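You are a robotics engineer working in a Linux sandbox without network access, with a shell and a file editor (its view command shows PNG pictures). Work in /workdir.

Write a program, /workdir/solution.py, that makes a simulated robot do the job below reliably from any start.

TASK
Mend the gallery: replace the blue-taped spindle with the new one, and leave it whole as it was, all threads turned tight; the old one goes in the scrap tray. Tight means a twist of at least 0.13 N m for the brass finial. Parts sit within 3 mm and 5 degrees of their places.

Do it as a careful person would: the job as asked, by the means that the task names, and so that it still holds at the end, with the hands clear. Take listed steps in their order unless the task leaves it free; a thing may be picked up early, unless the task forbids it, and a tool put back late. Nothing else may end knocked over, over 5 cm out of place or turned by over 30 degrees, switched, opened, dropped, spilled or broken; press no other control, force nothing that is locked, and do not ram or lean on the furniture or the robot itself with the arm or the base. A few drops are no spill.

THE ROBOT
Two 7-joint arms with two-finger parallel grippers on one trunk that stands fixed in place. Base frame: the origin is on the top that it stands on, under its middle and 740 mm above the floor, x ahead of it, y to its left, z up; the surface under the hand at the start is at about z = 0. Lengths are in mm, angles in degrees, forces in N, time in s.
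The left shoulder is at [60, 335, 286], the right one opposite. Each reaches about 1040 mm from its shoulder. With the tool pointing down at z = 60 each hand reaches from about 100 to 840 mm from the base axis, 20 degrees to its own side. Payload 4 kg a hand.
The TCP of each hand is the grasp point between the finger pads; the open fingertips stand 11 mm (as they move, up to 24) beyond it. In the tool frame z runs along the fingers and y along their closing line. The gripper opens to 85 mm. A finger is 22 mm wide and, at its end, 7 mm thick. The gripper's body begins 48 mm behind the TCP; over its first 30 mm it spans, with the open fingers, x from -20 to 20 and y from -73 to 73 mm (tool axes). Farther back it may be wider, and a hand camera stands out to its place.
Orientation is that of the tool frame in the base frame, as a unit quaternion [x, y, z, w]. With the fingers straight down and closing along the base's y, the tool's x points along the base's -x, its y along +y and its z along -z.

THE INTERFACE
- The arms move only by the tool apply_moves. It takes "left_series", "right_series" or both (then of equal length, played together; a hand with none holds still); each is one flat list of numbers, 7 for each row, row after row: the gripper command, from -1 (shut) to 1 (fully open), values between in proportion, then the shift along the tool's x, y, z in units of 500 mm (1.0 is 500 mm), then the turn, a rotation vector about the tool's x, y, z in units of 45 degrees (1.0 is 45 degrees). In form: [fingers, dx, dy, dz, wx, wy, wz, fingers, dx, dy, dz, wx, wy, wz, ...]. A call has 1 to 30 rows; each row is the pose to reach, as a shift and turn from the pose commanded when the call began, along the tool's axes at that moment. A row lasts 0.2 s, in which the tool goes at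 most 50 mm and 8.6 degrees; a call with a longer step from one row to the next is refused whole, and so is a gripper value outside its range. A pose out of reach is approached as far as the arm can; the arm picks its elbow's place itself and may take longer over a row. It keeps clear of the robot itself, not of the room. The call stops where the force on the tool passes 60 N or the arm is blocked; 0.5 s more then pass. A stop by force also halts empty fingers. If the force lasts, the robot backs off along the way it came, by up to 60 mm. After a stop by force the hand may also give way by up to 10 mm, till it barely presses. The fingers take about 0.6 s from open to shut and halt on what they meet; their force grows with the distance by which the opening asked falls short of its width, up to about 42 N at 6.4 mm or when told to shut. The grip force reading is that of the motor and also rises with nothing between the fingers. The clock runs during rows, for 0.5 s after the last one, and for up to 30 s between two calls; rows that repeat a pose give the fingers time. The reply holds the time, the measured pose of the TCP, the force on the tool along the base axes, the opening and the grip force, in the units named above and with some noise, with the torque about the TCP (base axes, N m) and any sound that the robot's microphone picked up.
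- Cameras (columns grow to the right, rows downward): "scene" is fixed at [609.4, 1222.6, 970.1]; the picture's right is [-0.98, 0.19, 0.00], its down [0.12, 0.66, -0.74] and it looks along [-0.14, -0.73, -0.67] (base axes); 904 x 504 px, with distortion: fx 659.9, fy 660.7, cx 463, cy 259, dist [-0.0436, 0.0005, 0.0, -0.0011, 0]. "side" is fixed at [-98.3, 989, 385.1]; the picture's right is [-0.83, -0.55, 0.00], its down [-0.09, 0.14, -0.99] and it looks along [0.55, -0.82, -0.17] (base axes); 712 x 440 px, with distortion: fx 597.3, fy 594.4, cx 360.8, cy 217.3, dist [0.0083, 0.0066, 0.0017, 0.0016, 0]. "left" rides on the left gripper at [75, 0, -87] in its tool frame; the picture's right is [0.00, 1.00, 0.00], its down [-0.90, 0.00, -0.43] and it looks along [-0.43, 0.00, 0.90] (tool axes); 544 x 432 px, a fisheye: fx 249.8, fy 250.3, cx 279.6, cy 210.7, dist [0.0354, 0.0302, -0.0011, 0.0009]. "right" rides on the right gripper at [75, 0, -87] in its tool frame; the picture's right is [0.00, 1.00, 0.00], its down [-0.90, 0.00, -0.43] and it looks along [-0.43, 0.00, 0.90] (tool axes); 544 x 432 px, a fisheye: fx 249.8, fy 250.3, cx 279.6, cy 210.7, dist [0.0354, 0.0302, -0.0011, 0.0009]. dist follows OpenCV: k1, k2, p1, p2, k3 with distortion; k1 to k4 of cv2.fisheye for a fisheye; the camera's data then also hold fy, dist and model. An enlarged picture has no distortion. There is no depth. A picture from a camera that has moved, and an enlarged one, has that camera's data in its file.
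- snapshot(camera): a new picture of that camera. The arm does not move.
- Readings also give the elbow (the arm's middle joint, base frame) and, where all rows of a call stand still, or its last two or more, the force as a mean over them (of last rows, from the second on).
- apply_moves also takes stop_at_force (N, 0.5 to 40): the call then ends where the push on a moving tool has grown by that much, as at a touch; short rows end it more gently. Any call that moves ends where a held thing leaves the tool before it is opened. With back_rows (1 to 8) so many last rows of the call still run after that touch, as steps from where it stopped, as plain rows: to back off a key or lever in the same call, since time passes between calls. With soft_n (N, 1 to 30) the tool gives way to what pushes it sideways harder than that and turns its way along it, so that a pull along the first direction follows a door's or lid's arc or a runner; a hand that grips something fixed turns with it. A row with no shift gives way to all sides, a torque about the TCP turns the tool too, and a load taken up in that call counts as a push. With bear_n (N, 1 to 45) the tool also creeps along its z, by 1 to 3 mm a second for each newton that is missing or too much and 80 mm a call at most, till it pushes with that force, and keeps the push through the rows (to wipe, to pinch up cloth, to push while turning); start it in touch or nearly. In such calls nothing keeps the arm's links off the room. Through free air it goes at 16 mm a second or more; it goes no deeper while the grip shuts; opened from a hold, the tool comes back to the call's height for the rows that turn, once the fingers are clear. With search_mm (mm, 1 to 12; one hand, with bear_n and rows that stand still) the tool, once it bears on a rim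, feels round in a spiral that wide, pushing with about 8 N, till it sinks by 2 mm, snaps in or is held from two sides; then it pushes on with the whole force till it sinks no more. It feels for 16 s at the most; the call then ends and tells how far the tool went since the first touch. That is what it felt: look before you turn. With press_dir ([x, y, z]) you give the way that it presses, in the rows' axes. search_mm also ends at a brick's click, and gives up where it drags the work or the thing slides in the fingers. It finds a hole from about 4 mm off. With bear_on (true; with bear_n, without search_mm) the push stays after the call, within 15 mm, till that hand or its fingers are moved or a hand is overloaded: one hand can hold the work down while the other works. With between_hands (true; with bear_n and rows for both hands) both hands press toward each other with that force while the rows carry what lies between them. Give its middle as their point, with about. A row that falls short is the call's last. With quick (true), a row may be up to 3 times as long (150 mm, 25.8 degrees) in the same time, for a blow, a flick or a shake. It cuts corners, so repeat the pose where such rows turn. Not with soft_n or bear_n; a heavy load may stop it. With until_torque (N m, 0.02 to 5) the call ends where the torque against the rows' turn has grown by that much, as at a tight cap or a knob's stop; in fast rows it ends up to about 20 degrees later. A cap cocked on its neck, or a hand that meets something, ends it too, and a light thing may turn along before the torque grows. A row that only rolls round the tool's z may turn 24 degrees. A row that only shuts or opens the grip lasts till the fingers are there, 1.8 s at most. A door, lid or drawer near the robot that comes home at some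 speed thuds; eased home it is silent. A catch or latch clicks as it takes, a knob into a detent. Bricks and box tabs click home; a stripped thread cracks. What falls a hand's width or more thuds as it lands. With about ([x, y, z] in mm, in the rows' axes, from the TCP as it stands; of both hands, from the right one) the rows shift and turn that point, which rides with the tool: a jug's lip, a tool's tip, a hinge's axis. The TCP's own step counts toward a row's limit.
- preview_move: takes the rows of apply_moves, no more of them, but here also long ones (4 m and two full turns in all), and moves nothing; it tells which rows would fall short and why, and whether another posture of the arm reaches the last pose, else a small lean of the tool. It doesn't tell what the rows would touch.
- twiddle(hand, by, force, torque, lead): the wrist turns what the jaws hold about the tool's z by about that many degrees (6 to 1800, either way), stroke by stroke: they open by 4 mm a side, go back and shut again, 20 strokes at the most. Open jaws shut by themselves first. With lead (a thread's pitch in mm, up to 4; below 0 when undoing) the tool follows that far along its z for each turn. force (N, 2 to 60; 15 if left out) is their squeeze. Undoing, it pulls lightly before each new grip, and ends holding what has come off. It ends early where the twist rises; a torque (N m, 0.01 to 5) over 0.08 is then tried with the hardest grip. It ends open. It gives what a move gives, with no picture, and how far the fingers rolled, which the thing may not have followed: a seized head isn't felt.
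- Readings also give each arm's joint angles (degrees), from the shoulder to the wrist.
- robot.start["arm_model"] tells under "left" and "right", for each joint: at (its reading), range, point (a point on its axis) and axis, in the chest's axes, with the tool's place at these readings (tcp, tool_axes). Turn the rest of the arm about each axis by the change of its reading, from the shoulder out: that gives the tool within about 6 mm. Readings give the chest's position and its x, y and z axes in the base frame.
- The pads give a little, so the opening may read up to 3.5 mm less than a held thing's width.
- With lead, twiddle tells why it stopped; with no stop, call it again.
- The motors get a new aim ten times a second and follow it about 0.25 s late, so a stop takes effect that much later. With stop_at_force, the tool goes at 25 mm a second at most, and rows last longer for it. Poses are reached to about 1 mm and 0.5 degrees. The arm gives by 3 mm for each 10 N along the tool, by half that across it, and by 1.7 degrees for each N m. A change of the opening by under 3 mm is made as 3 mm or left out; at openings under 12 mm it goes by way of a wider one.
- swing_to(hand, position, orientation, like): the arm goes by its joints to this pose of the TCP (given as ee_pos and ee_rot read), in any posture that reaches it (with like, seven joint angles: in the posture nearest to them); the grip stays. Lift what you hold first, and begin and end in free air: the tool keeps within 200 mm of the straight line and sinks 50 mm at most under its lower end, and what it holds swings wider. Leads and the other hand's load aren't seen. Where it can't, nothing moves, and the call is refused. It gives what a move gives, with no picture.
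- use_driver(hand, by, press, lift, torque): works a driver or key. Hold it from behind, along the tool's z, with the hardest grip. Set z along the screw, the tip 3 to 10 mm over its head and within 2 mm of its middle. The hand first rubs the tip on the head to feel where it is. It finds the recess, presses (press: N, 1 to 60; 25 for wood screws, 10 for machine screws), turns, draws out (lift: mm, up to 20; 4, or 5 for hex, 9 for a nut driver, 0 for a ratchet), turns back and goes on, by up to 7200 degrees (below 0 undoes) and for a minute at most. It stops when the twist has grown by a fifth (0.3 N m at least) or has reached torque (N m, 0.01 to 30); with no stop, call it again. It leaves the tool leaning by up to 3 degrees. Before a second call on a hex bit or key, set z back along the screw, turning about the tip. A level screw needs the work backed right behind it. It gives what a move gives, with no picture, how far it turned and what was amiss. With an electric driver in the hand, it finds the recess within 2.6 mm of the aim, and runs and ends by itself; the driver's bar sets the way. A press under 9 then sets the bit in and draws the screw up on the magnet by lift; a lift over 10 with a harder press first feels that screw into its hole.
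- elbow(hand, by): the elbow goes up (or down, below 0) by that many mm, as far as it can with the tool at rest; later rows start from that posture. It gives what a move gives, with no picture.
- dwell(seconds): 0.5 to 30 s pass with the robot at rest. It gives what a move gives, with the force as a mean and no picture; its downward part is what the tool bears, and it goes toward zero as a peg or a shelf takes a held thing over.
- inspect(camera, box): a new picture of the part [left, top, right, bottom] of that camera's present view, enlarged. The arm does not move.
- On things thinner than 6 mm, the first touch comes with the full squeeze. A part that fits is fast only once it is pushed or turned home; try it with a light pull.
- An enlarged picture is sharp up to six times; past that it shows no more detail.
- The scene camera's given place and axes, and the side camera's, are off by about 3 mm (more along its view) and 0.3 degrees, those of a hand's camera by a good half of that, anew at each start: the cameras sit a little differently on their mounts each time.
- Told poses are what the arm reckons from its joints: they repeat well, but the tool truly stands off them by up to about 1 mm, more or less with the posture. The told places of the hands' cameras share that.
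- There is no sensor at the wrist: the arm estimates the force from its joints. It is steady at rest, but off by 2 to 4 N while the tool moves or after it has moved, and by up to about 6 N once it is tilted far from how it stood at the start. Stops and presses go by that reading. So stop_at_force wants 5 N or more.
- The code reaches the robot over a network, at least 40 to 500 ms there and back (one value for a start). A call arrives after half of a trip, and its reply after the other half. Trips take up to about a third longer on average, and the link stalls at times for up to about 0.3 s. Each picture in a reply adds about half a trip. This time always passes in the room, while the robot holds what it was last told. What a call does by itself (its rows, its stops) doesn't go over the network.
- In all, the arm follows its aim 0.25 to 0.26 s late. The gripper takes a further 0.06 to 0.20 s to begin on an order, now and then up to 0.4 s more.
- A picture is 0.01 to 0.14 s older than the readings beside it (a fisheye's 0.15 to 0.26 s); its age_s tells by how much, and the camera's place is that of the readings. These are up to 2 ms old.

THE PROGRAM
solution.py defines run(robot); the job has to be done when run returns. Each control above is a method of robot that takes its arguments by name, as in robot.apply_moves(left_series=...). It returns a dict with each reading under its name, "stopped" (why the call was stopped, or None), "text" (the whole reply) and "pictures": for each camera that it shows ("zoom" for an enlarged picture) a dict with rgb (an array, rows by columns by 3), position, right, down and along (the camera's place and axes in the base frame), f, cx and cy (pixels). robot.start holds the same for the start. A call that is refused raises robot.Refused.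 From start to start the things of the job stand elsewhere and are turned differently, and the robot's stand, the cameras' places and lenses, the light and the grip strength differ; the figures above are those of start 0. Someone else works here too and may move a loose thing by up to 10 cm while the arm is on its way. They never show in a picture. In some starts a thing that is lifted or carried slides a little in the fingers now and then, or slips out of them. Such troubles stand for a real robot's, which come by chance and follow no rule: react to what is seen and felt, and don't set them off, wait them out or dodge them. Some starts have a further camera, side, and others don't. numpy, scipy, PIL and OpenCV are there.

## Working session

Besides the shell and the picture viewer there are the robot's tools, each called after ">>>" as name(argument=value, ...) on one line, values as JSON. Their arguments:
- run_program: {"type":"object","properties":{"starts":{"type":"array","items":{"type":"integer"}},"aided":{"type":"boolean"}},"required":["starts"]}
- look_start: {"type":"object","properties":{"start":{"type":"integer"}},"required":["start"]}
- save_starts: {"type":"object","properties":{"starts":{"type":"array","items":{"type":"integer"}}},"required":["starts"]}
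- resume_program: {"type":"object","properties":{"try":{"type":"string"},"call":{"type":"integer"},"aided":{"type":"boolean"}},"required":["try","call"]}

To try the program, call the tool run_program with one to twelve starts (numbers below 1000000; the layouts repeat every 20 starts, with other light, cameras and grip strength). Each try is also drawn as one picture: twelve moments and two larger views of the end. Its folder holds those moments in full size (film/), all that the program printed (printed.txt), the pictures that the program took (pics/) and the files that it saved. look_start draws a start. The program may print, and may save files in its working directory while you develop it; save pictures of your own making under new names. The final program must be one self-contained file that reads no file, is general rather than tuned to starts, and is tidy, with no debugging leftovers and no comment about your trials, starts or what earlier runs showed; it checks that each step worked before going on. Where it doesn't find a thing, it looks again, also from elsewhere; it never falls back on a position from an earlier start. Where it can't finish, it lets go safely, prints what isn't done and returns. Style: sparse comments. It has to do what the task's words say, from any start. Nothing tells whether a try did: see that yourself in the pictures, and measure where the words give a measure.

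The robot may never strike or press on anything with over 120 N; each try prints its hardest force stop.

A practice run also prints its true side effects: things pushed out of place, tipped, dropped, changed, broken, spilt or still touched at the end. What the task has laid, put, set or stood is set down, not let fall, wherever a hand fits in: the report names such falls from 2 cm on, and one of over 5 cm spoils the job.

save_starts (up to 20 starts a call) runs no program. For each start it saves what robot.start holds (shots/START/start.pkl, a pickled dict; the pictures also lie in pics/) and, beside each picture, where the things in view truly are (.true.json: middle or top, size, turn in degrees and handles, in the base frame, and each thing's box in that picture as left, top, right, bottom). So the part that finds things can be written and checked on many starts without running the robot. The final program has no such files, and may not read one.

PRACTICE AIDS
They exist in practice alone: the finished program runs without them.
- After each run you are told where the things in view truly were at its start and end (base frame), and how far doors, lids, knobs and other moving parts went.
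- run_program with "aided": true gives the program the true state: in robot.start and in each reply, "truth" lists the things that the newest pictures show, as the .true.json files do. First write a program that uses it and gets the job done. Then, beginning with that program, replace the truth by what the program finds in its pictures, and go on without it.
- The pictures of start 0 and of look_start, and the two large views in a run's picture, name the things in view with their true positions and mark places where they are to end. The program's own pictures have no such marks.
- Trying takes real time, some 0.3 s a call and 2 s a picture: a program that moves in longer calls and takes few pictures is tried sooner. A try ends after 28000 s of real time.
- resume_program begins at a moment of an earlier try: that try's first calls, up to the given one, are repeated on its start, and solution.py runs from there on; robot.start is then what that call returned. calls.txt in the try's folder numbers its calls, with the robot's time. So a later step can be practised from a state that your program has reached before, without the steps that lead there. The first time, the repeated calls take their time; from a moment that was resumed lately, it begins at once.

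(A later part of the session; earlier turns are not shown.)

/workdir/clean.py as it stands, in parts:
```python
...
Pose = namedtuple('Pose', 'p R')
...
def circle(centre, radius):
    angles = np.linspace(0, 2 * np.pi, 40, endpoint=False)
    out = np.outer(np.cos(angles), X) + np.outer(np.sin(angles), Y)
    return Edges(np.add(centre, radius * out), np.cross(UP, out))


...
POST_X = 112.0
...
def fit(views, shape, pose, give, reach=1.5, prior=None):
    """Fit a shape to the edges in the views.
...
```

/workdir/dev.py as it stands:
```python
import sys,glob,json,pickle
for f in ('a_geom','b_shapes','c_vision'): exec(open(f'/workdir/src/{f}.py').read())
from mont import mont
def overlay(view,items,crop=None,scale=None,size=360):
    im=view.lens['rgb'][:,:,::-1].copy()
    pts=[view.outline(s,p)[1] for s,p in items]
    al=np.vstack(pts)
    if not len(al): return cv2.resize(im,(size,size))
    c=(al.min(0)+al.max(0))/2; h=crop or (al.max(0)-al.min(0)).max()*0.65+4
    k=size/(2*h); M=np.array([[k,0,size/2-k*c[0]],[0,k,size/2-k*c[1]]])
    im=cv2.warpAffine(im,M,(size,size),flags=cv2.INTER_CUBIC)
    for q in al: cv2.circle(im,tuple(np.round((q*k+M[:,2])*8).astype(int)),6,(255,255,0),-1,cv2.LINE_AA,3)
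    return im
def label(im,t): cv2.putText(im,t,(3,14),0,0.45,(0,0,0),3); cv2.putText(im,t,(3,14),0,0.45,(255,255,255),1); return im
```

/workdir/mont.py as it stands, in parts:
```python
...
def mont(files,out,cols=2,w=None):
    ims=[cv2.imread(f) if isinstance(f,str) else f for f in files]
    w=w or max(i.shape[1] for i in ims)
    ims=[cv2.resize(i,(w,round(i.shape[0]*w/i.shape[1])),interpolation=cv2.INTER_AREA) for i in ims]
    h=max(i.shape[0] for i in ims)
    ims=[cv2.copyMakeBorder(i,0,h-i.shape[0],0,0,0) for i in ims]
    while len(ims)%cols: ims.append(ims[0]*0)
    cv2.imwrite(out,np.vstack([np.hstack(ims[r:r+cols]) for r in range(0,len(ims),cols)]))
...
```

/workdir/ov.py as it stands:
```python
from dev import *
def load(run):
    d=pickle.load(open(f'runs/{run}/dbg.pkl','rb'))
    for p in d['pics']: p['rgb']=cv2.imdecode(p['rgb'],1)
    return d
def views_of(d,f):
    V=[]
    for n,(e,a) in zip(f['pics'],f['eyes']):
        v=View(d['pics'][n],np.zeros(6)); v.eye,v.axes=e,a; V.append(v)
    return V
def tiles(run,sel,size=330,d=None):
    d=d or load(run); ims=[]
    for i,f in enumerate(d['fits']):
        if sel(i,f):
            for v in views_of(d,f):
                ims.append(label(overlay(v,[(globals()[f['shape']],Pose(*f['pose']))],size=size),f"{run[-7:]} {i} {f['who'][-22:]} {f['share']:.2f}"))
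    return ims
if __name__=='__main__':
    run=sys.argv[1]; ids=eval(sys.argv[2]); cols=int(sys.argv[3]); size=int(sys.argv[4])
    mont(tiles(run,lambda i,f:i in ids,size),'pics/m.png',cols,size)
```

```bash
cd /workdir && grep -h "short" runs/01[4-9]_*/dbg.txt | grep -v "^#[0-9]* PIC" | sed -E 's/ F \[.*j4/ j4/' | cut -c1-330 | head -20; grep -h "sound" runs/019_*/dbg.txt | sed -E 's/ F \[.*j4/ j4/' | cut -c1-250 | head; for s in 20 22 28; do echo == $s; grep -E "seat|fit_rail|scrap" runs/019_start$s/dbg.txt | grep -v PIC | sed -E 's/move\///; s/stopped in row.*/STOP/' | cut -c1-190; done
```

```text
#61 166.5 take_finial_off/reach_in/settle [189.4 340.6 180.2] e [0.1 0.6 1.2] yaw -105 [-1.4  0.1] j4 144.9  left hand out of reach, approached as far as the arm can: row 1 (row 1: joint 3, 4 at its end (1 is at the shoulder); short by 4.0 mm and 1.0 degrees)
#2 5.7 find_gallery/look_from [379.  362.1 349.3] e [-1.  12.1 -0.7] yaw 118.3 [-0.1 -0.1] j4 98.5  left hand out of reach, approached as far as the arm can: row 9 (row 9: joint 6, 7 at its end (1 is at the shoulder); short by 1.0 mm and 4.0 degrees)
#4 6.9 find_taped_slot/look_from [378.5 360.7 348.3] e [  7.6 183.4 108.3] yaw 117.9 [ 0.2 -0.4] j4 98.9  left hand out of reach, approached as far as the arm can: row 1 (row 1: joint 6, 7 at its end (1 is at the shoulder); short by 8.0 mm and 8.0 degrees)
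#6 8.0 calibrate/look_from [378.4 359.8 351.9] e [  7.5 142.5  61.9] yaw 117.9 [ 0.  -0.4] j4 98.3  left hand out of reach, approached as far as the arm can: row 1 (row 1: joint 6, 7 at its end (1 is at the shoulder); short by 22.0 mm and 0.0 degrees)
#16 23.5 calibrate [330.4 254.3 276.6] e [-132.6  -33.    61.6] yaw 175.6 [ 0.3 -0.2] j4 114.8  left hand out of reach, approached as far as the arm can: row 10 (row 10: joint 7 at its end (1 is at the shoulder); short by 0.0 mm and 4.0 degrees)
#18 24.6 calibrate [330.4 254.3 276.5] e [-132.6  -33.    61.5] yaw 174.7 [ 0.2 -0.2] j4 114.8  left hand out of reach, approached as far as the arm can: row 1 (row 1: joint 1, 7 at its end (1 is at the shoulder); short by 0.0 mm and 8.0 degrees)
#56 167.0 move/unscrew/measure_on_post [196.7 332.5 217.2] e [ 9.3 -7.8  0.2] yaw 76.8 [ 0.  -0.4] j4 139.6  left hand out of reach, approached as far as the arm can: row 25 (row 25: the arm would meet the robot's body; short by 4.0 mm and 5.0 degrees)
== 20
#131 360.9 scrap/find_tray/look_from [629.6 362.7 329.7] e [-0.7  1.2 -0.3] yaw 90.3 [-0.1  0.1] F [1.2, 1.3, -0.5] Mz 0.14 w 14.8 39.8 j4 49.8 
  FIT 43 scrap/find_tray/tray_in TRAY [665.24 388.09   0.  ] d [ 0.73 -2.25  0.  ] rot [ 0.    0.   -0.27] share 0.56
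#134 369.7 scrap [664.7 422.6 121.3] e [ 0.1  0.5 -0.2] yaw -88.7 [  0.8 -32.9] F [0.9, 0.9, 0.6] Mz 0.35 w 14.8 39.3 j4 51.2 
  FIT 44 scrap TRAY [667.79 392.01   0.  ] d [2.55 3.92 0.  ] rot [0.   0.   0.17] share 0.47
#136 371.3 scrap [664.  421.9  41.2] e [-0.6 -0.2 -0.3] yaw -88.7 [  0.8 -32.9] F [-0.3, 1.6, -0.5] Mz -0.05 w 14.8 39.7 j4 53.6 
#137 373.5 scrap/feel [665.6 422.7  29.7] e [ 1.   0.6 -0. ] yaw -88.7 [  0.8 -32.9] F [0.4, 0.6, 0.3] Mz 0.19 w 14.8 39.5 j4 53.1 STOP
#138 374.6 scrap/let_go/release/grip [664.8 421.5  29.8] e [ 0.2 -0.6  0.1] yaw -88.7 [  0.8 -32.9] F [0.5, 1.0, -0.6] Mz 0.12 w 28.0 0.1 j4 53.4 
#139 376.1 scrap/let_go [664.  448.3  66.5] e [-0.1  0.4 -0.1] yaw -88.9 [  0.7 -32.8] F [0.1, 1.2, -0.8] Mz -0.05 w 28.0 0.0 j4 49.2 
#140 379.2 scrap/look_from [665.  387.7 200.1] e [-0.2 -0.4  0.1] yaw -88.9 [-0.1  0.1] F [0.5, 0.4, -0.4] Mz 0.2 w 28.0 0.1 j4 57.3 
  FIT 47 fit_spare/seat/locate SOCKET [328.49 390.9   31.  ] d [0.31 0.31 0.  ] rot [0. 0. 0.] share 1.00
  FIT 48 fit_spare/seat/check_load SPINDLE [328.66 391.07  77.04] d [0.62 0.2  1.04] rot [ 0.14 -0.4   0.  ] share 0.77
#154 401.0 fit_spare/seat/settle [328.1 391.1 131.8] e [-0.5  0.  -0.2] yaw 90.2 [-0.3  0.5] F [1.3, 0.4, 0.8] Mz 0.08 w 14.5 40.1 j4 132.9 
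#155 403.0 fit_spare/seat/feel [328.5 391.4 121.5] e [-0.1  0.3 -0. ] yaw 90.2 [-0.2  0.4] F [1.3, -0.3, 1.5] Mz 0.23 w 14.5 39.8 j4 133.7 STOP
#170 423.9 fit_rail [357.6 301.  192.4] e [-0.2  0.4 -0.2] yaw 0.3 [0. 0.] F [0.4, 0.5, -1.4] Mz 0.11 w 30.0 39.9 j4 123.1 
  FIT 54 fit_rail/check_load RAIL_FRONT [349.16 301.31 168.81] d [-0.52  0.69 -0.01] rot [-0.   -0.13  0.1 ] share 0.88
#172 425.8 fit_rail [357.6 390.5 192.7] e [-0.4  0.6  0.1] yaw 0.3 [0. 0.] F [0.7, 0.5, 0.5] Mz 0.12 w 30.0 39.8 j4 122.4 
  FIT 55 fit_rail/check_load RAIL_HOLE [349.27 390.75 169.11] d [ 0.11 -0.06 -0.  ] rot [0. 0. 0.] share 0.55
#174 427.2 fit_rail/settle [357.8 390.7 171.3] e [-0.1  0.7 -0.3] yaw 0.3 [0. 0.] F [0.5, 0.9, -1.0] Mz 0.2 w 30.0 39.6 j4 124.6 
#175 428.7 fit_rail/settle [358.3 389.7 172. ] e [ 0.4 -0.3  0.4] yaw 0.5 [0. 0.] F [0.8, 0.6, 0.1] Mz 0.17 w 30.0 39.9 j4 124.4 
#176 430.2 fit_rail/settle [357.9 389.9 171.2] e [-0.  -0.1 -0.4] yaw 0.3 [0. 0.] F [1.5, 1.2, -0.5] Mz 0.34 w 30.0 39.9 j4 124.5 
#177 431.7 fit_rail/feel [358.1 389.9 161. ] e [ 0.2 -0.1 -0.6] yaw 0.3 [-0.1 -0. ] F [1.9, 1.9, 0.3] Mz 0.24 w 30.0 39.8 j4 125.5 
  FIT 56 fit_rail/check_load RAIL_HOLE [350.01 390.36 137.42] d [ 0.29  0.2  -0.  ] rot [0. 0. 0.] share 0.57
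#179 434.5 fit_rail/feel [357.9 390.1 144.4] e [-0.   0.1 -0. ] yaw 0.3 [0.1 0. ] F [0.8, 1.0, 1.2] Mz 0.29 w 30.0 39.3 j4 127.1 STOP
#180 435.6 fit_rail/let_go/release/grip [357.9 390.1 144.4] e [-0.   0.1 -0. ] yaw 0.3 [0.1 0. ] F [0.8, 0.7, 0.6] Mz 0.26 w 46.5 0.2 j4 127.2 
#181 437.1 fit_rail/let_go [357.8 390.2 189.2] e [-0.1  0.2 -0.2] yaw 0.3 [0.1 0. ] F [0.6, 0.2, -0.5] Mz -0.04 w 46.5 0.2 j4 122.8 
  FIT 58 screw_on/start_finial/seat/locate STUD_END [461.49 391.41 121.  ] d [-0.1   0.73  0.  ] rot [0. 0. 0.] share 0.92
  FIT 59 screw_on/start_finial/seat/check_load FINIAL [461.18 391.92 181.18] d [-0.41  0.82 -0.12] rot [0.81 0.59 0.  ] share 0.86
#192 457.4 screw_on/start_finial/seat/settle [461.7 391.5 187. ] e [-0.1  0.2 -0.2] yaw 135.2 [ 0.5 -0.8] F [1.0, 1.8, -0.6] Mz 0.08 w 26.0 40.1 j4 106.6 
#193 458.9 screw_on/start_finial/seat/feel [462.  391.4 181.3] e [ 0.2  0.1 -0. ] yaw 135.2 [ 0.5 -0.8] F [0.6, 1.2, 1.8] Mz 0.28 w 26.0 39.8 j4 107.1 STOP
  FIT 62 screw_on/start_finial/seat/locate STUD_END [237.33 391.13 121.  ] d [-0.26  1.3   0.  ] rot [0. 0. 0.] share 0.91
  FIT 63 screw_on/start_finial/seat/check_load FINIAL [236.85 390.44 180.5 ] d [-0.43  0.61 -0.2 ] rot [1.13 0.17 0.  ] share 0.88
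#220 565.9 screw_on/start_finial/seat/settle [237.3 391.  186.4] e [-0.5 -0.  -0.3] yaw 105.0 [ 0.1 -1.1] F [0.3, 1.5, 0.6] Mz 0.09 w 25.5 39.6 j4 136.8 
#221 567.4 screw_on/start_finial/seat/settle [237.5 391.3 186.5] e [-0.3  0.3 -0.2] yaw 105.0 [ 0.1 -1.1] F [1.1, 0.6, -0.1] Mz 0.02 w 25.5 39.8 j4 136.7 
#222 568.9 screw_on/start_finial/seat/settle [237.4 391.4 186.6] e [-0.4  0.4 -0.1] yaw 105.0 [ 0.1 -1.1] F [1.6, 0.8, -1.4] Mz 0.13 w 25.5 40.2 j4 136.8 
#223 570.4 screw_on/start_finial/seat/settle [238.4 390.4 186.5] e [ 0.6 -0.6 -0.2] yaw 105.0 [ 0.1 -1. ] F [1.4, 2.3, -1.2] Mz -0.02 w 25.5 40.1 j4 136.8 
#224 571.9 screw_on/start_finial/seat/settle [237.7 390.9 187. ] e [-0.1 -0.1  0.3] yaw 105.1 [ 0.3 -0.9] F [0.8, 1.2, -0.5] Mz 0.11 w 25.5 39.9 j4 136.8 
#225 573.4 screw_on/start_finial/seat/feel [238.1 390.7 180.7] e [ 0.3 -0.3 -0. ] yaw 105.1 [ 0.2 -0.9] F [0.9, 0.8, 1.2] Mz 0.11 w 25.5 40.0 j4 137.6 STOP
== 22
#122 368.2 scrap/find_tray/look_from [578.2 408.1 330.3] e [-0.  -0.4  0.3] yaw 90.2 [ 0.1 -0.1] F [0.0, -0.2, 0.0] Mz -0.19 w 14.7 41.8 j4 63.4 
#124 372.1 scrap/find_tray/look_from [557.9 458.5 330.3] e [-0.3  0.   0.3] yaw 0.0 [0.1 0.1] F [0.6, 0.1, 0.6] Mz -0.04 w 14.7 42.0 j4 65.5 
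  FIT 42 scrap/find_tray/tray_in TRAY [615.8  381.55   0.  ] d [-2.63  1.89  0.  ] rot [0.   0.   0.11] share 0.52
#126 377.6 scrap [613.3 416.1 122.1] e [0.1 0.6 0.6] yaw -85.4 [  2.6 -32.6] F [0.3, -1.2, -0.1] Mz -0.11 w 14.7 41.1 j4 69.8 
  FIT 43 scrap TRAY [619.47 380.89   0.  ] d [ 3.67 -0.66  0.  ] rot [0.   0.   0.17] share 0.50
#128 379.8 scrap [613.  415.8  42.2] e [-0.2  0.3  0.7] yaw -85.4 [  2.6 -32.6] F [-0.3, -0.5, -1.9] Mz -0.1 w 14.7 41.6 j4 71.6 
#129 382.1 scrap/feel [613.1 415.9  29.9] e [-0.1  0.4 -0. ] yaw -85.4 [  2.6 -32.6] F [-0.6, -0.6, 0.5] Mz 0.0 w 14.7 41.8 j4 71.6 STOP
#130 383.4 scrap/let_go/release/grip [613.1 415.9  29.8] e [-0.1  0.4 -0.1] yaw -85.4 [  2.6 -32.6] F [-0.5, -0.7, 0.1] Mz -0.01 w 28.1 0.1 j4 71.6 
#131 385.2 scrap/let_go [611.  441.8  67. ] e [-0.3  0.6  0.2] yaw -85.4 [  2.6 -32.6] F [0.0, -1.4, -1.1] Mz -0.06 w 28.1 0.1 j4 68.6 
#132 388.5 scrap/look_from [615.5 382.  199.3] e [-0.3  0.5 -0.7] yaw -85.5 [0.2 0.1] F [0.8, 0.3, 0.3] Mz -0.1 w 28.1 0.1 j4 72.0 
  FIT 46 fit_spare/seat/locate SOCKET [276.79 438.09  31.  ] d [ 0.59 -0.35  0.  ] rot [0. 0. 0.] share 1.00
  FIT 47 fit_spare/seat/check_load SPINDLE [275.53 438.93  75.02] d [-0.68 -0.06 -0.08] rot [ 0.28 -0.2   0.  ] share 0.75
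#146 414.0 fit_spare/seat/settle [277.2 438.4 132.8] e [-0.1 -0.2  0. ] yaw 90.2 [-0.   0.6] F [0.2, 0.5, -0.3] Mz -0.19 w 14.5 41.7 j4 138.4 
#147 415.7 fit_spare/seat/settle [277.1 438.8 132. ] e [-0.2  0.2 -0.8] yaw 90.0 [-0.6  0.2] F [-0.6, 0.7, 1.0] Mz -0.12 w 14.5 41.9 j4 137.9 
#148 417.4 fit_spare/seat/settle [277.1 438.3 132.5] e [-0.2 -0.3 -0.3] yaw 90.0 [-0.1  0.2] F [-1.6, 1.2, 0.1] Mz 0.0 w 14.5 41.9 j4 138.2 
#149 419.4 fit_spare/seat/feel [277.2 438.5 121.5] e [-0.1 -0.1 -0. ] yaw 90.0 [-0.1  0.2] F [-0.1, 0.8, 1.4] Mz 0.03 w 14.5 42.2 j4 139.2 STOP
#164 443.3 fit_rail [305.8 347.6 192.9] e [-0.4 -0.1  0. ] yaw 0.2 [0. 0.] F [-0.1, -0.3, -0.2] Mz 0.12 w 29.9 41.7 j4 131.1 
  FIT 53 fit_rail/check_load RAIL_FRONT [298.55 347.03 168.22] d [ 0.72 -1.14 -0.78] rot [ 0.01 -0.11  0.17] share 0.96
#166 445.6 fit_rail [304.7 438.6 193.9] e [-0.8 -0.2  0.2] yaw 0.2 [0. 0.] F [0.7, -0.8, -1.1] Mz -0.16 w 29.9 41.6 j4 128.0 
  FIT 54 fit_rail/check_load RAIL_HOLE [297.39 437.86 169.22] d [-0.06 -0.17  0.  ] rot [0. 0. 0.] share 0.47
#168 447.6 fit_rail/settle [305.1 438.4 172.4] e [-0.5 -0.6 -0.3] yaw 0.2 [0.1 0. ] F [0.4, 0.4, 0.3] Mz -0.11 w 29.9 42.0 j4 130.4 
#169 449.3 fit_rail/settle [305.4 438.9 173. ] e [-0.2 -0.1  0.3] yaw 0.2 [0. 0.] F [0.3, 0.6, 0.0] Mz 0.0 w 29.9 42.1 j4 130.2 
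#170 451.0 fit_rail/settle [305.5 438.7 173.2] e [-0.1 -0.3  0.5] yaw -0.2 [-0.3  0. ] F [-0.2, 0.5, -1.0] Mz -0.05 w 29.9 41.6 j4 130.0 
#171 452.8 fit_rail/settle [305.9 439.3 172.1] e [ 0.3  0.3 -0.6] yaw -0.1 [-0.3  0. ] F [-0.4, 0.9, -0.1] Mz -0.02 w 29.9 41.2 j4 130.0 
#172 454.4 fit_rail/settle [305.7 438.9 173.1] e [ 0.1 -0.1  0.4] yaw 0.1 [0.1 0. ] F [0.5, 0.6, 0.4] Mz -0.15 w 29.9 41.7 j4 130.2 
#173 456.1 fit_rail/feel [305.4 438.7 162.6] e [-0.2 -0.3 -0.1] yaw 0.1 [0. 0.] F [-0.2, 0.5, 0.1] Mz -0.01 w 29.9 41.2 j4 131.4 
  FIT 55 fit_rail/check_load RAIL_HOLE [298.1  438.1  137.92] d [0.02 0.13 0.  ] rot [0. 0. 0.] share 0.55
#175 459.4 fit_rail/feel [305.4 438.9 144.7] e [-0.2 -0.1 -0. ] yaw 0.0 [0.1 0. ] F [0.5, -0.3, 1.3] Mz -0.02 w 29.9 41.9 j4 133.2 STOP
#176 460.7 fit_rail/let_go/release/grip [305.2 439.  144.7] e [-0.4  0.  -0. ] yaw 0.0 [0.1 0. ] F [0.7, 0.9, 0.5] Mz -0.3 w 46.5 0.1 j4 133.2 
#177 462.4 fit_rail/let_go [305.9 438.8 189.4] e [ 0.2 -0.2 -0.3] yaw 0.0 [0.1 0. ] F [-0.1, 0.7, -0.1] Mz -0.3 w 46.5 0.1 j4 128.4 
  FIT 57 screw_on/start_finial/seat/locate STUD_END [410.64 438.48 121.  ] d [0.42 0.16 0.  ] rot [0. 0. 0.] share 0.91
  FIT 58 screw_on/start_finial/seat/check_load FINIAL [409.83 436.91 179.41] d [-0.34 -1.49 -1.49] rot [0.72 0.88 0.  ] share 0.84
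#188 484.9 screw_on/start_finial/seat/settle [410.3 440.  188.2] e [ 0.2 -0.2 -0.2] yaw 135.1 [ 0.7 -1. ] F [0.3, 0.4, 0.1] Mz -0.1 w 26.0 41.8 j4 112.9 
#189 486.9 screw_on/start_finial/seat/feel [410.8 440.  180.7] e [ 0.7 -0.2 -0. ] yaw 135.1 [ 0.6 -0.9] F [-0.7, 0.4, 1.8] Mz 0.02 w 25.5 41.6 j4 113.6 STOP
  FIT 62 screw_on/start_finial/seat/locate STUD_END [186.89 440.23 121.  ] d [0.67 2.01 0.  ] rot [0. 0. 0.] share 0.88
  FIT 63 screw_on/start_finial/seat/check_load FINIAL [185.12 437.16 179.35] d [-0.54 -1.34 -1.55] rot [1.58 0.39 0.  ] share 0.86
#229 641.3 screw_on/start_finial/seat/settle [186.2 443.2 188.2] e [-0.5  0.5  0. ] yaw 105.0 [ 0.3 -1.4] F [-0.5, 0.9, 0.8] Mz -0.18 w 25.5 41.8 j4 140.7 
#230 643.0 screw_on/start_finial/seat/settle [186.9 442.3 187.2] e [ 0.2 -0.4 -1. ] yaw 105.2 [ 0.3 -1.8] F [0.0, -0.2, -0.3] Mz -0.16 w 25.5 41.9 j4 140.6 
#231 644.6 screw_on/start_finial/seat/settle [186.5 443.2 188.6] e [-0.2  0.5  0.4] yaw 105.2 [ 0.3 -1.9] F [-0.3, 0.8, 0.4] Mz -0.2 w 25.5 41.4 j4 140.5 
#232 646.3 screw_on/start_finial/seat/feel [187.2 443.1 182.7] e [ 0.5  0.4 -0. ] yaw 105.2 [ 0.3 -1.9] F [-0.2, 0.5, 2.2] Mz -0.04 w 25.5 42.4 j4 141.3 STOP
== 28
#122 363.4 scrap/find_tray/look_from [579.9 261.2 330.9] e [ 0.  -0.1  0.9] yaw 90.3 [-0.   0.3] F [-1.9, -0.6, -0.3] Mz 0.27 w 14.8 41.8 j4 60.9 
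#124 367.2 scrap/find_tray/look_from [559.8 311.7 329.8] e [ 0.1  0.5 -0.2] yaw 0.3 [-0.   0.2] F [-0.7, -0.6, 0.2] Mz 0.11 w 14.8 41.8 j4 66.6 
  FIT 38 scrap/find_tray/tray_in TRAY [616.51 220.2    0.  ] d [0.36 0.08 0.  ] rot [0.   0.   1.77] share 0.49
#126 372.6 scrap [615.9 254.8 121. ] e [-0.6  0.6 -0.5] yaw -89.9 [ -0.1 -33. ] F [-2.7, 0.4, 1.8] Mz 0.44 w 14.8 41.8 j4 77.2 
  FIT 39 scrap TRAY [616.08 221.29   0.  ] d [-0.44  1.1   0.  ] rot [ 0.    0.   -0.32] share 0.44
#128 374.6 scrap [616.2 254.5  41.2] e [-0.3  0.3 -0.3] yaw -89.9 [ -0.1 -33. ] F [-2.2, 0.7, 0.4] Mz 0.33 w 14.8 41.6 j4 78.8 
#129 376.8 scrap/feel [616.3 254.4  30.8] e [-0.2  0.2 -0. ] yaw -89.9 [ -0.1 -33. ] F [-1.5, -0.1, 2.6] Mz 0.23 w 14.8 41.9 j4 78.8 STOP
#130 378.0 scrap/let_go/release/grip [616.3 254.3  30.8] e [-0.2  0.1 -0. ] yaw -89.9 [ -0.1 -33. ] F [-1.5, -0.4, 1.9] Mz 0.23 w 28.1 0.0 j4 78.8 
#131 379.6 scrap/let_go [616.1 280.7  67.1] e [-0.4  0.7 -0.6] yaw -89.9 [ -0.1 -33. ] F [-2.8, 0.0, 0.2] Mz 0.41 w 28.1 0.1 j4 77.3 
#132 382.9 scrap/look_from [616.  221.1 199.7] e [-0.5  0.9 -0.3] yaw -89.8 [-0.1 -0.1] F [-0.7, -0.1, 1.5] Mz 0.17 w 28.1 0.0 j4 67.4 
  FIT 42 fit_spare/seat/locate SOCKET [277.7  290.56  31.  ] d [-0.05  0.48  0.  ] rot [0. 0. 0.] share 1.00
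  FIT 43 fit_spare/seat/check_load SPINDLE [276.89 290.59  77.25] d [-0.14  0.32  1.25] rot [-0.07 -0.04 -0.  ] share 0.78
#146 407.3 fit_spare/seat/settle [276.3 290.5 131.3] e [-1.   0.2 -0.4] yaw 90.3 [-0.   0.2] F [-1.6, 0.4, 1.4] Mz 0.01 w 14.5 41.8 j4 139.2 
#147 409.0 fit_spare/seat/settle [277.6 290.  132. ] e [ 0.3 -0.3  0.3] yaw 90.2 [-0.1  0.1] F [-1.1, 0.7, 0.1] Mz 0.27 w 14.5 41.3 j4 138.9 
#148 410.6 fit_spare/seat/settle [276.7 290.1 131.8] e [-0.6 -0.2  0.1] yaw 90.2 [-0.1  0.1] F [-1.7, 0.9, 0.2] Mz 0.25 w 14.5 42.1 j4 139.0 
#149 412.3 fit_spare/seat/settle [277.6 290.5 131.2] e [ 0.3  0.2 -0.5] yaw 90.2 [-0.1  0.1] F [-1.2, 0.1, -0.2] Mz 0.23 w 14.5 41.7 j4 138.9 
#150 414.2 fit_spare/seat/feel [276.9 290.4 121.6] e [-0.4  0.1 -0. ] yaw 90.2 [-0.   0.2] F [-1.7, 0.5, 1.5] Mz -0.04 w 14.5 41.9 j4 140.2 STOP
#165 439.5 fit_rail [308.3 200.2 192.3] e [ 0.3 -0.4 -0.4] yaw 0.2 [-0.1  0.1] F [-1.5, -0.9, -1.4] Mz 0.11 w 29.9 41.5 j4 123.4 
  FIT 49 fit_rail/check_load RAIL_FRONT [300.88 200.19 168.4 ] d [ 0.76  0.39 -0.22] rot [ 0.   -0.28 -0.23] share 0.96
#167 441.8 fit_rail [307.1 290.4 192.7] e [ 0.   0.2 -0.2] yaw 0.3 [-0.5  0.3] F [-1.7, -2.4, -1.9] Mz 0.1 w 29.9 41.6 j4 127.6 
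  FIT 50 fit_rail/check_load RAIL_HOLE [299.3  290.46 168.84] d [-0.23 -0.01  0.  ] rot [0. 0. 0.] share 0.53
#169 443.6 fit_rail/settle [307.8 289.6 171.8] e [ 0.5 -0.6 -0.1] yaw 0.3 [-0.3  0.3] F [-0.9, 1.1, 1.1] Mz 0.27 w 29.9 42.0 j4 129.9 
#170 445.2 fit_rail/settle [307.8 289.8 171.3] e [ 0.5 -0.4 -0.6] yaw 0.3 [-0.3  0.5] F [-1.0, 0.4, -0.9] Mz 0.22 w 29.9 41.7 j4 130.0 
#171 446.9 fit_rail/settle [306.6 290.5 171.9] e [-0.7  0.3  0. ] yaw -0.1 [-0.1 -0.1] F [-1.8, -1.0, 0.3] Mz 0.17 w 29.9 41.7 j4 130.3 
#172 448.6 fit_rail/settle [307.5 290.3 171.9] e [0.2 0.1 0. ] yaw 0.5 [-0.3 -0.1] F [-1.2, -0.4, -0.9] Mz 0.18 w 29.9 42.1 j4 130.0 
#173 450.3 fit_rail/settle [307.8 289.9 172. ] e [ 0.5 -0.3  0.1] yaw 0.3 [-0.5  0.3] F [-0.5, 0.8, -0.5] Mz 0.25 w 29.9 41.8 j4 129.8 
#174 452.0 fit_rail/settle [307.1 290.2 172. ] e [-0.2 -0.   0.1] yaw 0.2 [-0.3 -0. ] F [-1.2, -0.6, 0.0] Mz 0.08 w 29.9 41.8 j4 130.1 
#175 453.6 fit_rail/feel [307.1 290.5 161.6] e [-0.2  0.3 -0.3] yaw 0.2 [-0.3 -0. ] F [-1.9, 0.0, 1.7] Mz 0.12 w 29.9 41.7 j4 131.2 
  FIT 51 fit_rail/check_load RAIL_HOLE [299.37 290.68 137.73] d [0.01 0.25 0.  ] rot [0. 0. 0.] share 0.55
#177 456.8 fit_rail/feel [307.2 290.3 144.7] e [-0.1  0.1 -0. ] yaw 0.2 [-0.2 -0. ] F [-1.2, 1.0, 2.7] Mz 0.21 w 29.9 42.1 j4 133.1 STOP
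#178 458.2 fit_rail/let_go/release/grip [307.1 290.3 144.6] e [-0.2  0.1 -0.1] yaw 0.2 [-0.2 -0. ] F [-0.2, -0.1, 0.5] Mz 0.15 w 46.4 0.1 j4 133.2 
#179 459.9 fit_rail/let_go [307.5 290.  189.5] e [-0.  -0.1 -0.2] yaw 0.2 [-0.1 -0. ] F [-0.5, -1.2, -1.4] Mz 0.23 w 46.4 0.0 j4 128.1 
  FIT 53 screw_on/start_finial/seat/locate STUD_END [410.91 291.26 121.  ] d [-0.66  0.73  0.  ] rot [0. 0. 0.] share 0.74
  FIT 54 screw_on/start_finial/seat/check_load FINIAL [411.36 291.44 181.1 ] d [-0.07  1.02  0.2 ] rot [ 0.87  0.69 -0.  ] share 0.85
#190 482.1 screw_on/start_finial/seat/settle [410.  291.1 186.7] e [-0.6  0.4 -0. ] yaw 135.0 [ 0.6 -1.1] F [-0.7, -0.7, -0.3] Mz 0.03 w 25.5 41.9 j4 114.3 
#191 483.8 screw_on/start_finial/seat/settle [410.5 291.  186.8] e [-0.1  0.3  0.1] yaw 134.9 [ 0.8 -1.2] F [-1.0, -0.3, -0.5] Mz 0.27 w 25.5 41.5 j4 114.2 
#192 485.5 screw_on/start_finial/seat/feel [410.9 290.6 180.9] e [ 0.3 -0.1 -0. ] yaw 134.8 [ 0.7 -1. ] F [-1.3, 0.6, 1.3] Mz 0.16 w 25.5 42.0 j4 114.7 STOP
  FIT 57 screw_on/start_finial/seat/locate STUD_END [188.71 291.08 121.  ] d [1.15 1.24 0.  ] rot [0. 0. 0.] share 0.89
  FIT 58 screw_on/start_finial/seat/check_load FINIAL [187.61 290.59 181.39] d [ 0.26  0.39 -0.11] rot [ 1.05  0.3  -0.  ] share 0.91
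#219 597.0 screw_on/start_finial/seat/settle [188.4 291.6 192.5] e [0.  0.7 0.3] yaw 105.2 [ 0.1 -1. ] F [-1.0, 1.5, 1.5] Mz 0.13 w 26.1 42.3 j4 142.1 
#220 598.6 screw_on/start_finial/seat/settle [188.6 291.5 192.3] e [0.2 0.6 0.1] yaw 105.2 [ 0.1 -1.1] F [-1.1, -0.2, -0.1] Mz 0.13 w 26.1 41.9 j4 142.1 
#221 600.3 screw_on/start_finial/seat/settle [188.2 290.5 192.3] e [-0.2 -0.4  0.1] yaw 104.8 [ 0.1 -1.1] F [-1.3, 0.7, -0.3] Mz 0.16 w 26.1 41.5 j4 142.2 
#222 601.9 screw_on/start_finial/seat/settle [188.7 290.5 192.8] e [ 0.3 -0.4  0.6] yaw 105.0 [ 0.6 -0.9] F [-2.0, 0.2, 1.6] Mz 0.23 w 26.1 41.9 j4 142.3 
#223 603.5 screw_on/start_finial/seat/settle [187.9 291.3 192.7] e [-0.5  0.4  0.5] yaw 105.0 [ 0.1 -1.1] F [-0.7, -0.5, 0.1] Mz 0.21 w 26.1 41.4 j4 142.2 
#224 605.3 screw_on/start_finial/seat/settle [188.6 291.5 191.6] e [ 0.2  0.6 -0.6] yaw 105.0 [ 0.4 -0.9] F [-2.1, 0.1, 0.6] Mz 0.12 w 26.1 41.9 j4 142.4 
#225 607.0 screw_on/start_finial/seat/settle [188.6 290.4 192.6] e [ 0.2 -0.5  0.4] yaw 105.0 [-0. -1.] F [-2.3, 0.3, -0.4] Mz 0.05 w 26.1 41.9 j4 142.1 
#226 608.6 screw_on/start_finial/seat/feel [188.7 290.4 185.9] e [ 0.3 -0.5 -0. ] yaw 105.0 [ 0.1 -1.1] F [-1.5, -0.4, 1.6] Mz 0.27 w 26.1 41.9 j4 143.0 STOP
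```

```bash
cd /workdir && for s in 20 21 22 25 28 29; do echo == $s; grep -E "check_load|set_down/feel|pick_finial FINIAL|pull_old_spindle SPINDLE|pull_spare SPINDLE|fit_spare SPINDLE" runs/019_start$s/dbg.txt | grep -v PIC | sed -E 's/move\///; s/ e \[.*//' | cut -c1-150; done; python3 - <<'E'
from ov import *
ims=[]
for r in ('019_start20','019_start22','019_start28'):
    ims+=tiles(r,lambda i,f:'check_load' in f['who'] and ('screw_on' in f['who'] or f['shape']=='RAIL_HOLE'),300)
mont(ims,'pics/m.png',4,300)
E
```

```text
== 20
  FIT 30 park_finial/set_down/check_load FINIAL [383.67 291.29  44.23] d [-0.63 -0.21 -0.17] rot [-1.58  0.37 -0.01] share 0.85
#53 160.5 park_finial/set_down/feel [385.1 290.3  39.1]
  FIT 35 park_finial/set_down/check_load FINIAL [313.32 290.44  45.39] d [-0.61 -0.01  0.29] rot [-1.06 -0.12  0.  ] share 0.87
#101 312.4 park_finial/set_down/feel [315.6 290.6  39.9]
  FIT 39 park_rail/set_down/check_load RAIL_FRONT [349.58 231.06  43.54] d [ 0.74  0.26 -1.36] rot [-0.   -0.79 -0.02] share 0.95
#117 337.0 park_rail/set_down/feel [356.8 230.2  23.7]
  FIT 42 pull_old_spindle SPINDLE [327.54 391.18  23.  ] d [-0.64  0.59  0.  ] rot [0. 0. 0.] share 0.75
  FIT 46 pull_spare SPINDLE [522.52 302.11  14.  ] d [ 1.31 -1.32  0.  ] rot [-0.39 -0.17  0.  ] share 0.93
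  FIT 48 fit_spare/seat/check_load SPINDLE [328.66 391.07  77.04] d [0.62 0.2  1.04] rot [ 0.14 -0.4   0.  ] share 0.77
  FIT 49 fit_spare SPINDLE [327.43 390.57  23.16] d [-1.06 -0.33  0.16] rot [-0.36 -0.06  0.  ] share 0.90
  FIT 54 fit_rail/check_load RAIL_FRONT [349.16 301.31 168.81] d [-0.52  0.69 -0.01] rot [-0.   -0.13  0.1 ] share 0.88
  FIT 55 fit_rail/check_load RAIL_HOLE [349.27 390.75 169.11] d [ 0.11 -0.06 -0.  ] rot [0. 0. 0.] share 0.55
  FIT 56 fit_rail/check_load RAIL_HOLE [350.01 390.36 137.42] d [ 0.29  0.2  -0.  ] rot [0. 0. 0.] share 0.57
  FIT 57 pick_finial FINIAL [384.97 291.17   0.  ] d [0.48 0.84 0.  ] rot [0. 0. 0.] share 0.90
  FIT 59 screw_on/start_finial/seat/check_load FINIAL [461.18 391.92 181.18] d [-0.41  0.82 -0.12] rot [0.81 0.59 0.  ] share 0.86
  FIT 61 pick_finial FINIAL [315.3  290.89   0.  ] d [0.81 0.38 0.  ] rot [0. 0. 0.] share 0.89
  FIT 63 screw_on/start_finial/seat/check_load FINIAL [236.85 390.44 180.5 ] d [-0.43  0.61 -0.2 ] rot [1.13 0.17 0.  ] share 0.88
== 21
  FIT 26 park_finial/set_down/check_load FINIAL [384.12 190.59  44.03] d [-0.02 -0.45 -0.67] rot [-1.77  0.16 -0.  ] share 0.79
#53 167.9 park_finial/set_down/feel [385.  190.4  40.1]
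  FIT 30 park_finial/set_down/check_load FINIAL [313.13 191.05  43.45] d [-0.5  -0.38 -1.05] rot [-1.87  0.15 -0.  ] share 0.79
#91 304.9 park_finial/set_down/feel [314.4 189.9  40.5]
  FIT 34 park_rail/set_down/check_load RAIL_FRONT [349.32 131.17  44.73] d [ 0.43 -0.08 -0.09] rot [-0.    0.34 -0.48] share 0.85
#107 331.6 park_rail/set_down/feel [357.5 131.6  23.7]
  FIT 37 pull_old_spindle SPINDLE [328.68 289.13  23.  ] d [ 0.75 -0.45  0.  ] rot [0. 0. 0.] share 0.73
  FIT 41 pull_spare SPINDLE [482.53 214.47  14.  ] d [ 0.13 -1.82  0.  ] rot [-0.31 -0.23  0.  ] share 0.94
  FIT 43 fit_spare/seat/check_load SPINDLE [327.88 289.28  76.12] d [0.86 0.18 0.32] rot [ 0.28  0.27 -0.  ] share 0.77
  FIT 44 fit_spare SPINDLE [327.72 290.06  22.58] d [-0.81 -0.22 -0.42] rot [-0.32 -0.16  0.  ] share 0.93
== 22
  FIT 30 park_finial/set_down/check_load FINIAL [308.2  339.8   43.35] d [-0.3   0.69 -1.55] rot [-1.71  0.65  0.  ] share 0.77
#53 172.4 park_finial/set_down/feel [307.9 337.3  40.2]
  FIT 34 park_finial/set_down/check_load FINIAL [277.88 224.67  43.46] d [-0.35 -0.13 -0.94] rot [-0.86  0.2  -0.  ] share 0.88
#91 312.4 park_finial/set_down/feel [277.9 224.3  39.3]
  FIT 38 park_rail/set_down/check_load RAIL_FRONT [300.67 279.78  41.75] d [ 1.15  0.25 -3.12] rot [-0.   -0.19  0.03] share 0.86
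#108 342.1 park_rail/set_down/feel [306.6 279.9  25. ]
  FIT 41 pull_old_spindle SPINDLE [276.2  438.26  23.  ] d [-0.01 -0.19  0.  ] rot [0. 0. 0.] share 0.69
  FIT 45 pull_spare SPINDLE [399.65 352.22  14.  ] d [0.55 0.25 0.  ] rot [-0.63 -0.21  0.  ] share 0.90
  FIT 47 fit_spare/seat/check_load SPINDLE [275.53 438.93  75.02] d [-0.68 -0.06 -0.08] rot [ 0.28 -0.2   0.  ] share 0.75
  FIT 48 fit_spare SPINDLE [277.52 437.64  22.38] d [ 0.73 -0.46 -0.62] rot [-0.48 -0.18  0.  ] share 0.91
  FIT 53 fit_rail/check_load RAIL_FRONT [298.55 347.03 168.22] d [ 0.72 -1.14 -0.78] rot [ 0.01 -0.11  0.17] share 0.96
  FIT 54 fit_rail/check_load RAIL_HOLE [297.39 437.86 169.22] d [-0.06 -0.17  0.  ] rot [0. 0. 0.] share 0.47
  FIT 55 fit_rail/check_load RAIL_HOLE [298.1  438.1  137.92] d [0.02 0.13 0.  ] rot [0. 0. 0.] share 0.55
  FIT 56 pick_finial FINIAL [308.69 339.35   0.  ] d [-0.7  -0.21  0.  ] rot [0. 0. 0.] share 0.91
  FIT 58 screw_on/start_finial/seat/check_load FINIAL [409.83 436.91 179.41] d [-0.34 -1.49 -1.49] rot [0.72 0.88 0.  ] share 0.84
  FIT 61 pick_finial FINIAL [278.99 224.89   0.  ] d [-0.07  0.24  0.  ] rot [0. 0. 0.] share 0.90
  FIT 63 screw_on/start_finial/seat/check_load FINIAL [185.12 437.16 179.35] d [-0.54 -1.34 -1.55] rot [1.58 0.39 0.  ] share 0.86
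== 25
  FIT 26 park_finial/set_down/check_load FINIAL [334.22 190.73  43.51] d [-0.07 -0.03 -1.18] rot [-1.92 -0.06  0.01] share 0.81
#53 159.1 park_finial/set_down/feel [335.  188.2  40.6]
== 28
  FIT 26 park_finial/set_down/check_load FINIAL [334.87 190.57  44.11] d [ 0.73 -0.25 -0.49] rot [-1.39  0.36 -0.  ] share 0.80
#53 169.7 park_finial/set_down/feel [333.3 189.7  40.1]
  FIT 30 park_finial/set_down/check_load FINIAL [264.74 190.52  44.81] d [ 1.19 -0.4   0.11] rot [-0.9  -0.07 -0.  ] share 0.86
#92 310.1 park_finial/set_down/feel [263.3 190.5  44.1]
  FIT 34 park_rail/set_down/check_load RAIL_FRONT [299.15 131.17  42.96] d [ 0.45  0.84 -1.74] rot [-0.01 -0.39  0.1 ] share 0.82
#108 337.5 park_rail/set_down/feel [305.4 129.2  25.8]
  FIT 37 pull_old_spindle SPINDLE [278.04 290.98  23.  ] d [0.29 0.9  0.  ] rot [0. 0. 0.] share 0.71
  FIT 41 pull_spare SPINDLE [503.68 333.53  14.  ] d [ 1.47 -1.1   0.  ] rot [-0.08 -0.07  0.  ] share 0.93
  FIT 43 fit_spare/seat/check_load SPINDLE [276.89 290.59  77.25] d [-0.14  0.32  1.25] rot [-0.07 -0.04 -0.  ] share 0.78
  FIT 44 fit_spare SPINDLE [276.82 290.21  23.06] d [-0.88 -0.35  0.06] rot [-0.2  -0.01  0.  ] share 0.90
  FIT 49 fit_rail/check_load RAIL_FRONT [300.88 200.19 168.4 ] d [ 0.76  0.39 -0.22] rot [ 0.   -0.28 -0.23] share 0.96
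  FIT 50 fit_rail/check_load RAIL_HOLE [299.3  290.46 168.84] d [-0.23 -0.01  0.  ] rot [0. 0. 0.] share 0.53
  FIT 51 fit_rail/check_load RAIL_HOLE [299.37 290.68 137.73] d [0.01 0.25 0.  ] rot [0. 0. 0.] share 0.55
  FIT 52 pick_finial FINIAL [334.12 191.32   0.  ] d [-0.1   1.07  0.  ] rot [0. 0. 0.] share 0.95
  FIT 54 screw_on/start_finial/seat/check_load FINIAL [411.36 291.44 181.1 ] d [-0.07  1.02  0.2 ] rot [ 0.87  0.69 -0.  ] share 0.85
  FIT 56 pick_finial FINIAL [264.52 191.2    0.  ] d [0.29 0.65 0.  ] rot [0. 0. 0.] share 0.92
  FIT 58 screw_on/start_finial/seat/check_load FINIAL [187.61 290.59 181.39] d [ 0.26  0.39 -0.11] rot [ 1.05  0.3  -0.  ] share 0.91
== 29
  FIT 26 park_finial/set_down/check_load FINIAL [313.84 235.87  44.88] d [-0.28  1.04 -0.32] rot [-1.76  0.21 -0.01] share 0.84
#53 158.8 park_finial/set_down/feel [314.3 233.2  39.7]
```

View /workdir/pics/m.png

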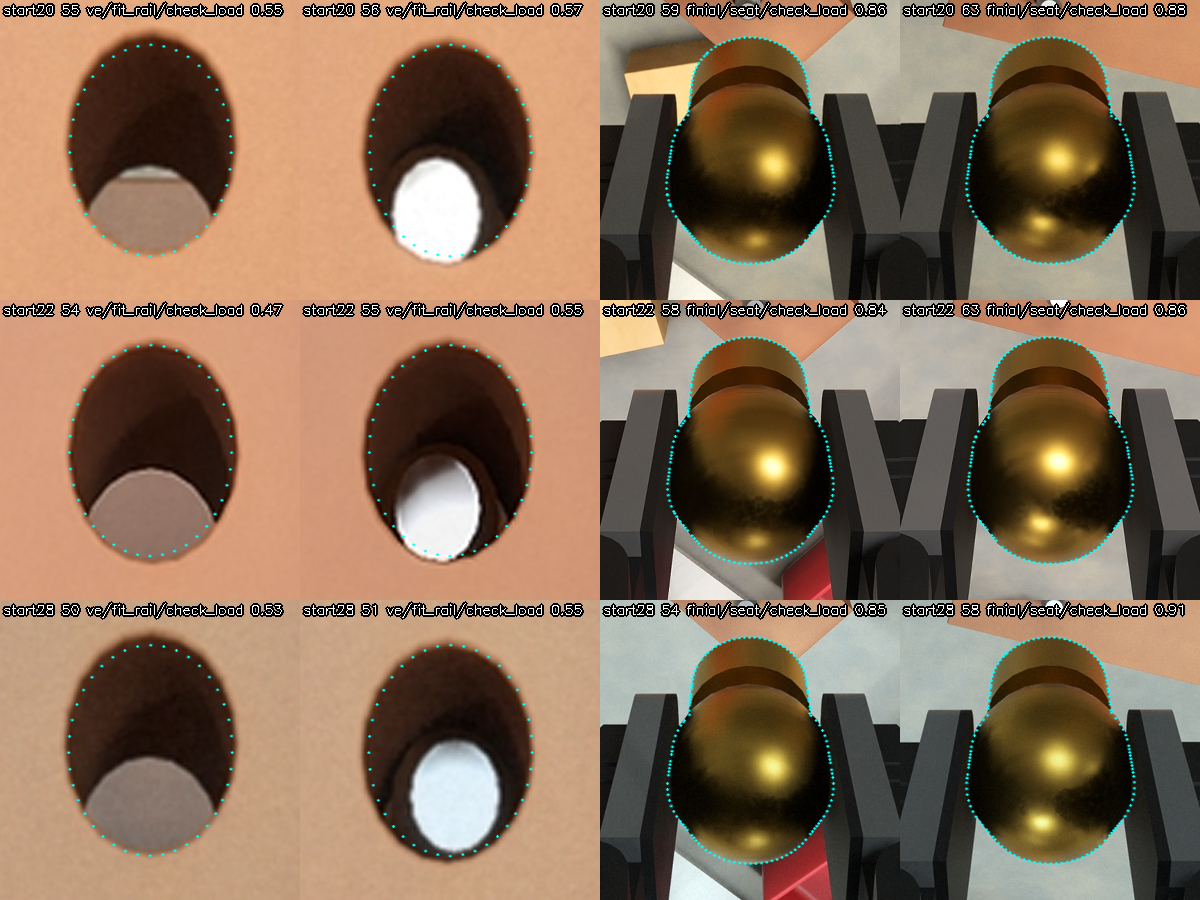

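```bash
cd /workdir && cat > t1.py <<'E'
from ov import *
D={r:load(r) for r in ('019_start20','019_start21','019_start22','019_start25','019_start28')}
for r_ in (3.5,3.6,3.65,3.7,3.8):
    out=[]
    for r,d in D.items():
        for f in d['fits']:
            if f['shape']=='RAIL_HOLE':
                p,s=fit(views_of(d,f),circle((POST_X,0,14),r_),Pose(*f['pose']),f['give'])
                out.append((round(s,2),round(p.p[0]-f['pose'][0][0],2)))
    print(r_,out)
ims=[]
for r,d in D.items():
    for p in d['pics']:
        if ('find_spare' in p['who'] or p['who']=='look_from/look') and len(ims)<6 and not any(r in i[0] for i in ims): ims.append((r,p['rgb'][:,:,::-1].copy()))
mont([label(i[1],i[0]) for i in ims],'pics/m.png',3,460)
E
python3 t1.py
```

```text
3.5 [(0.57, np.float64(-0.0)), (0.6, np.float64(0.02)), (0.5, np.float64(0.03)), (0.62, np.float64(0.03)), (0.53, np.float64(-0.0)), (0.62, np.float64(0.04))]
3.6 [(1.0, np.float64(0.19)), (1.0, np.float64(-0.05)), (1.0, np.float64(-0.11)), (0.95, np.float64(-0.03)), (1.0, np.float64(0.19)), (1.0, np.float64(-0.1))]
3.65 [(1.0, np.float64(0.17)), (1.0, np.float64(-0.07)), (1.0, np.float64(-0.12)), (0.97, np.float64(-0.05)), (1.0, np.float64(0.18)), (1.0, np.float64(-0.1))]
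3.7 [(1.0, np.float64(0.17)), (0.97, np.float64(-0.1)), (1.0, np.float64(-0.13)), (0.9, np.float64(-0.09)), (1.0, np.float64(0.17)), (1.0, np.float64(-0.1))]
3.8 [(0.45, np.float64(0.04)), (0.47, np.float64(-0.26)), (0.45, np.float64(-0.1)), (0.5, np.float64(-0.24)), (0.5, np.float64(0.03)), (0.47, np.float64(-0.3))]
```

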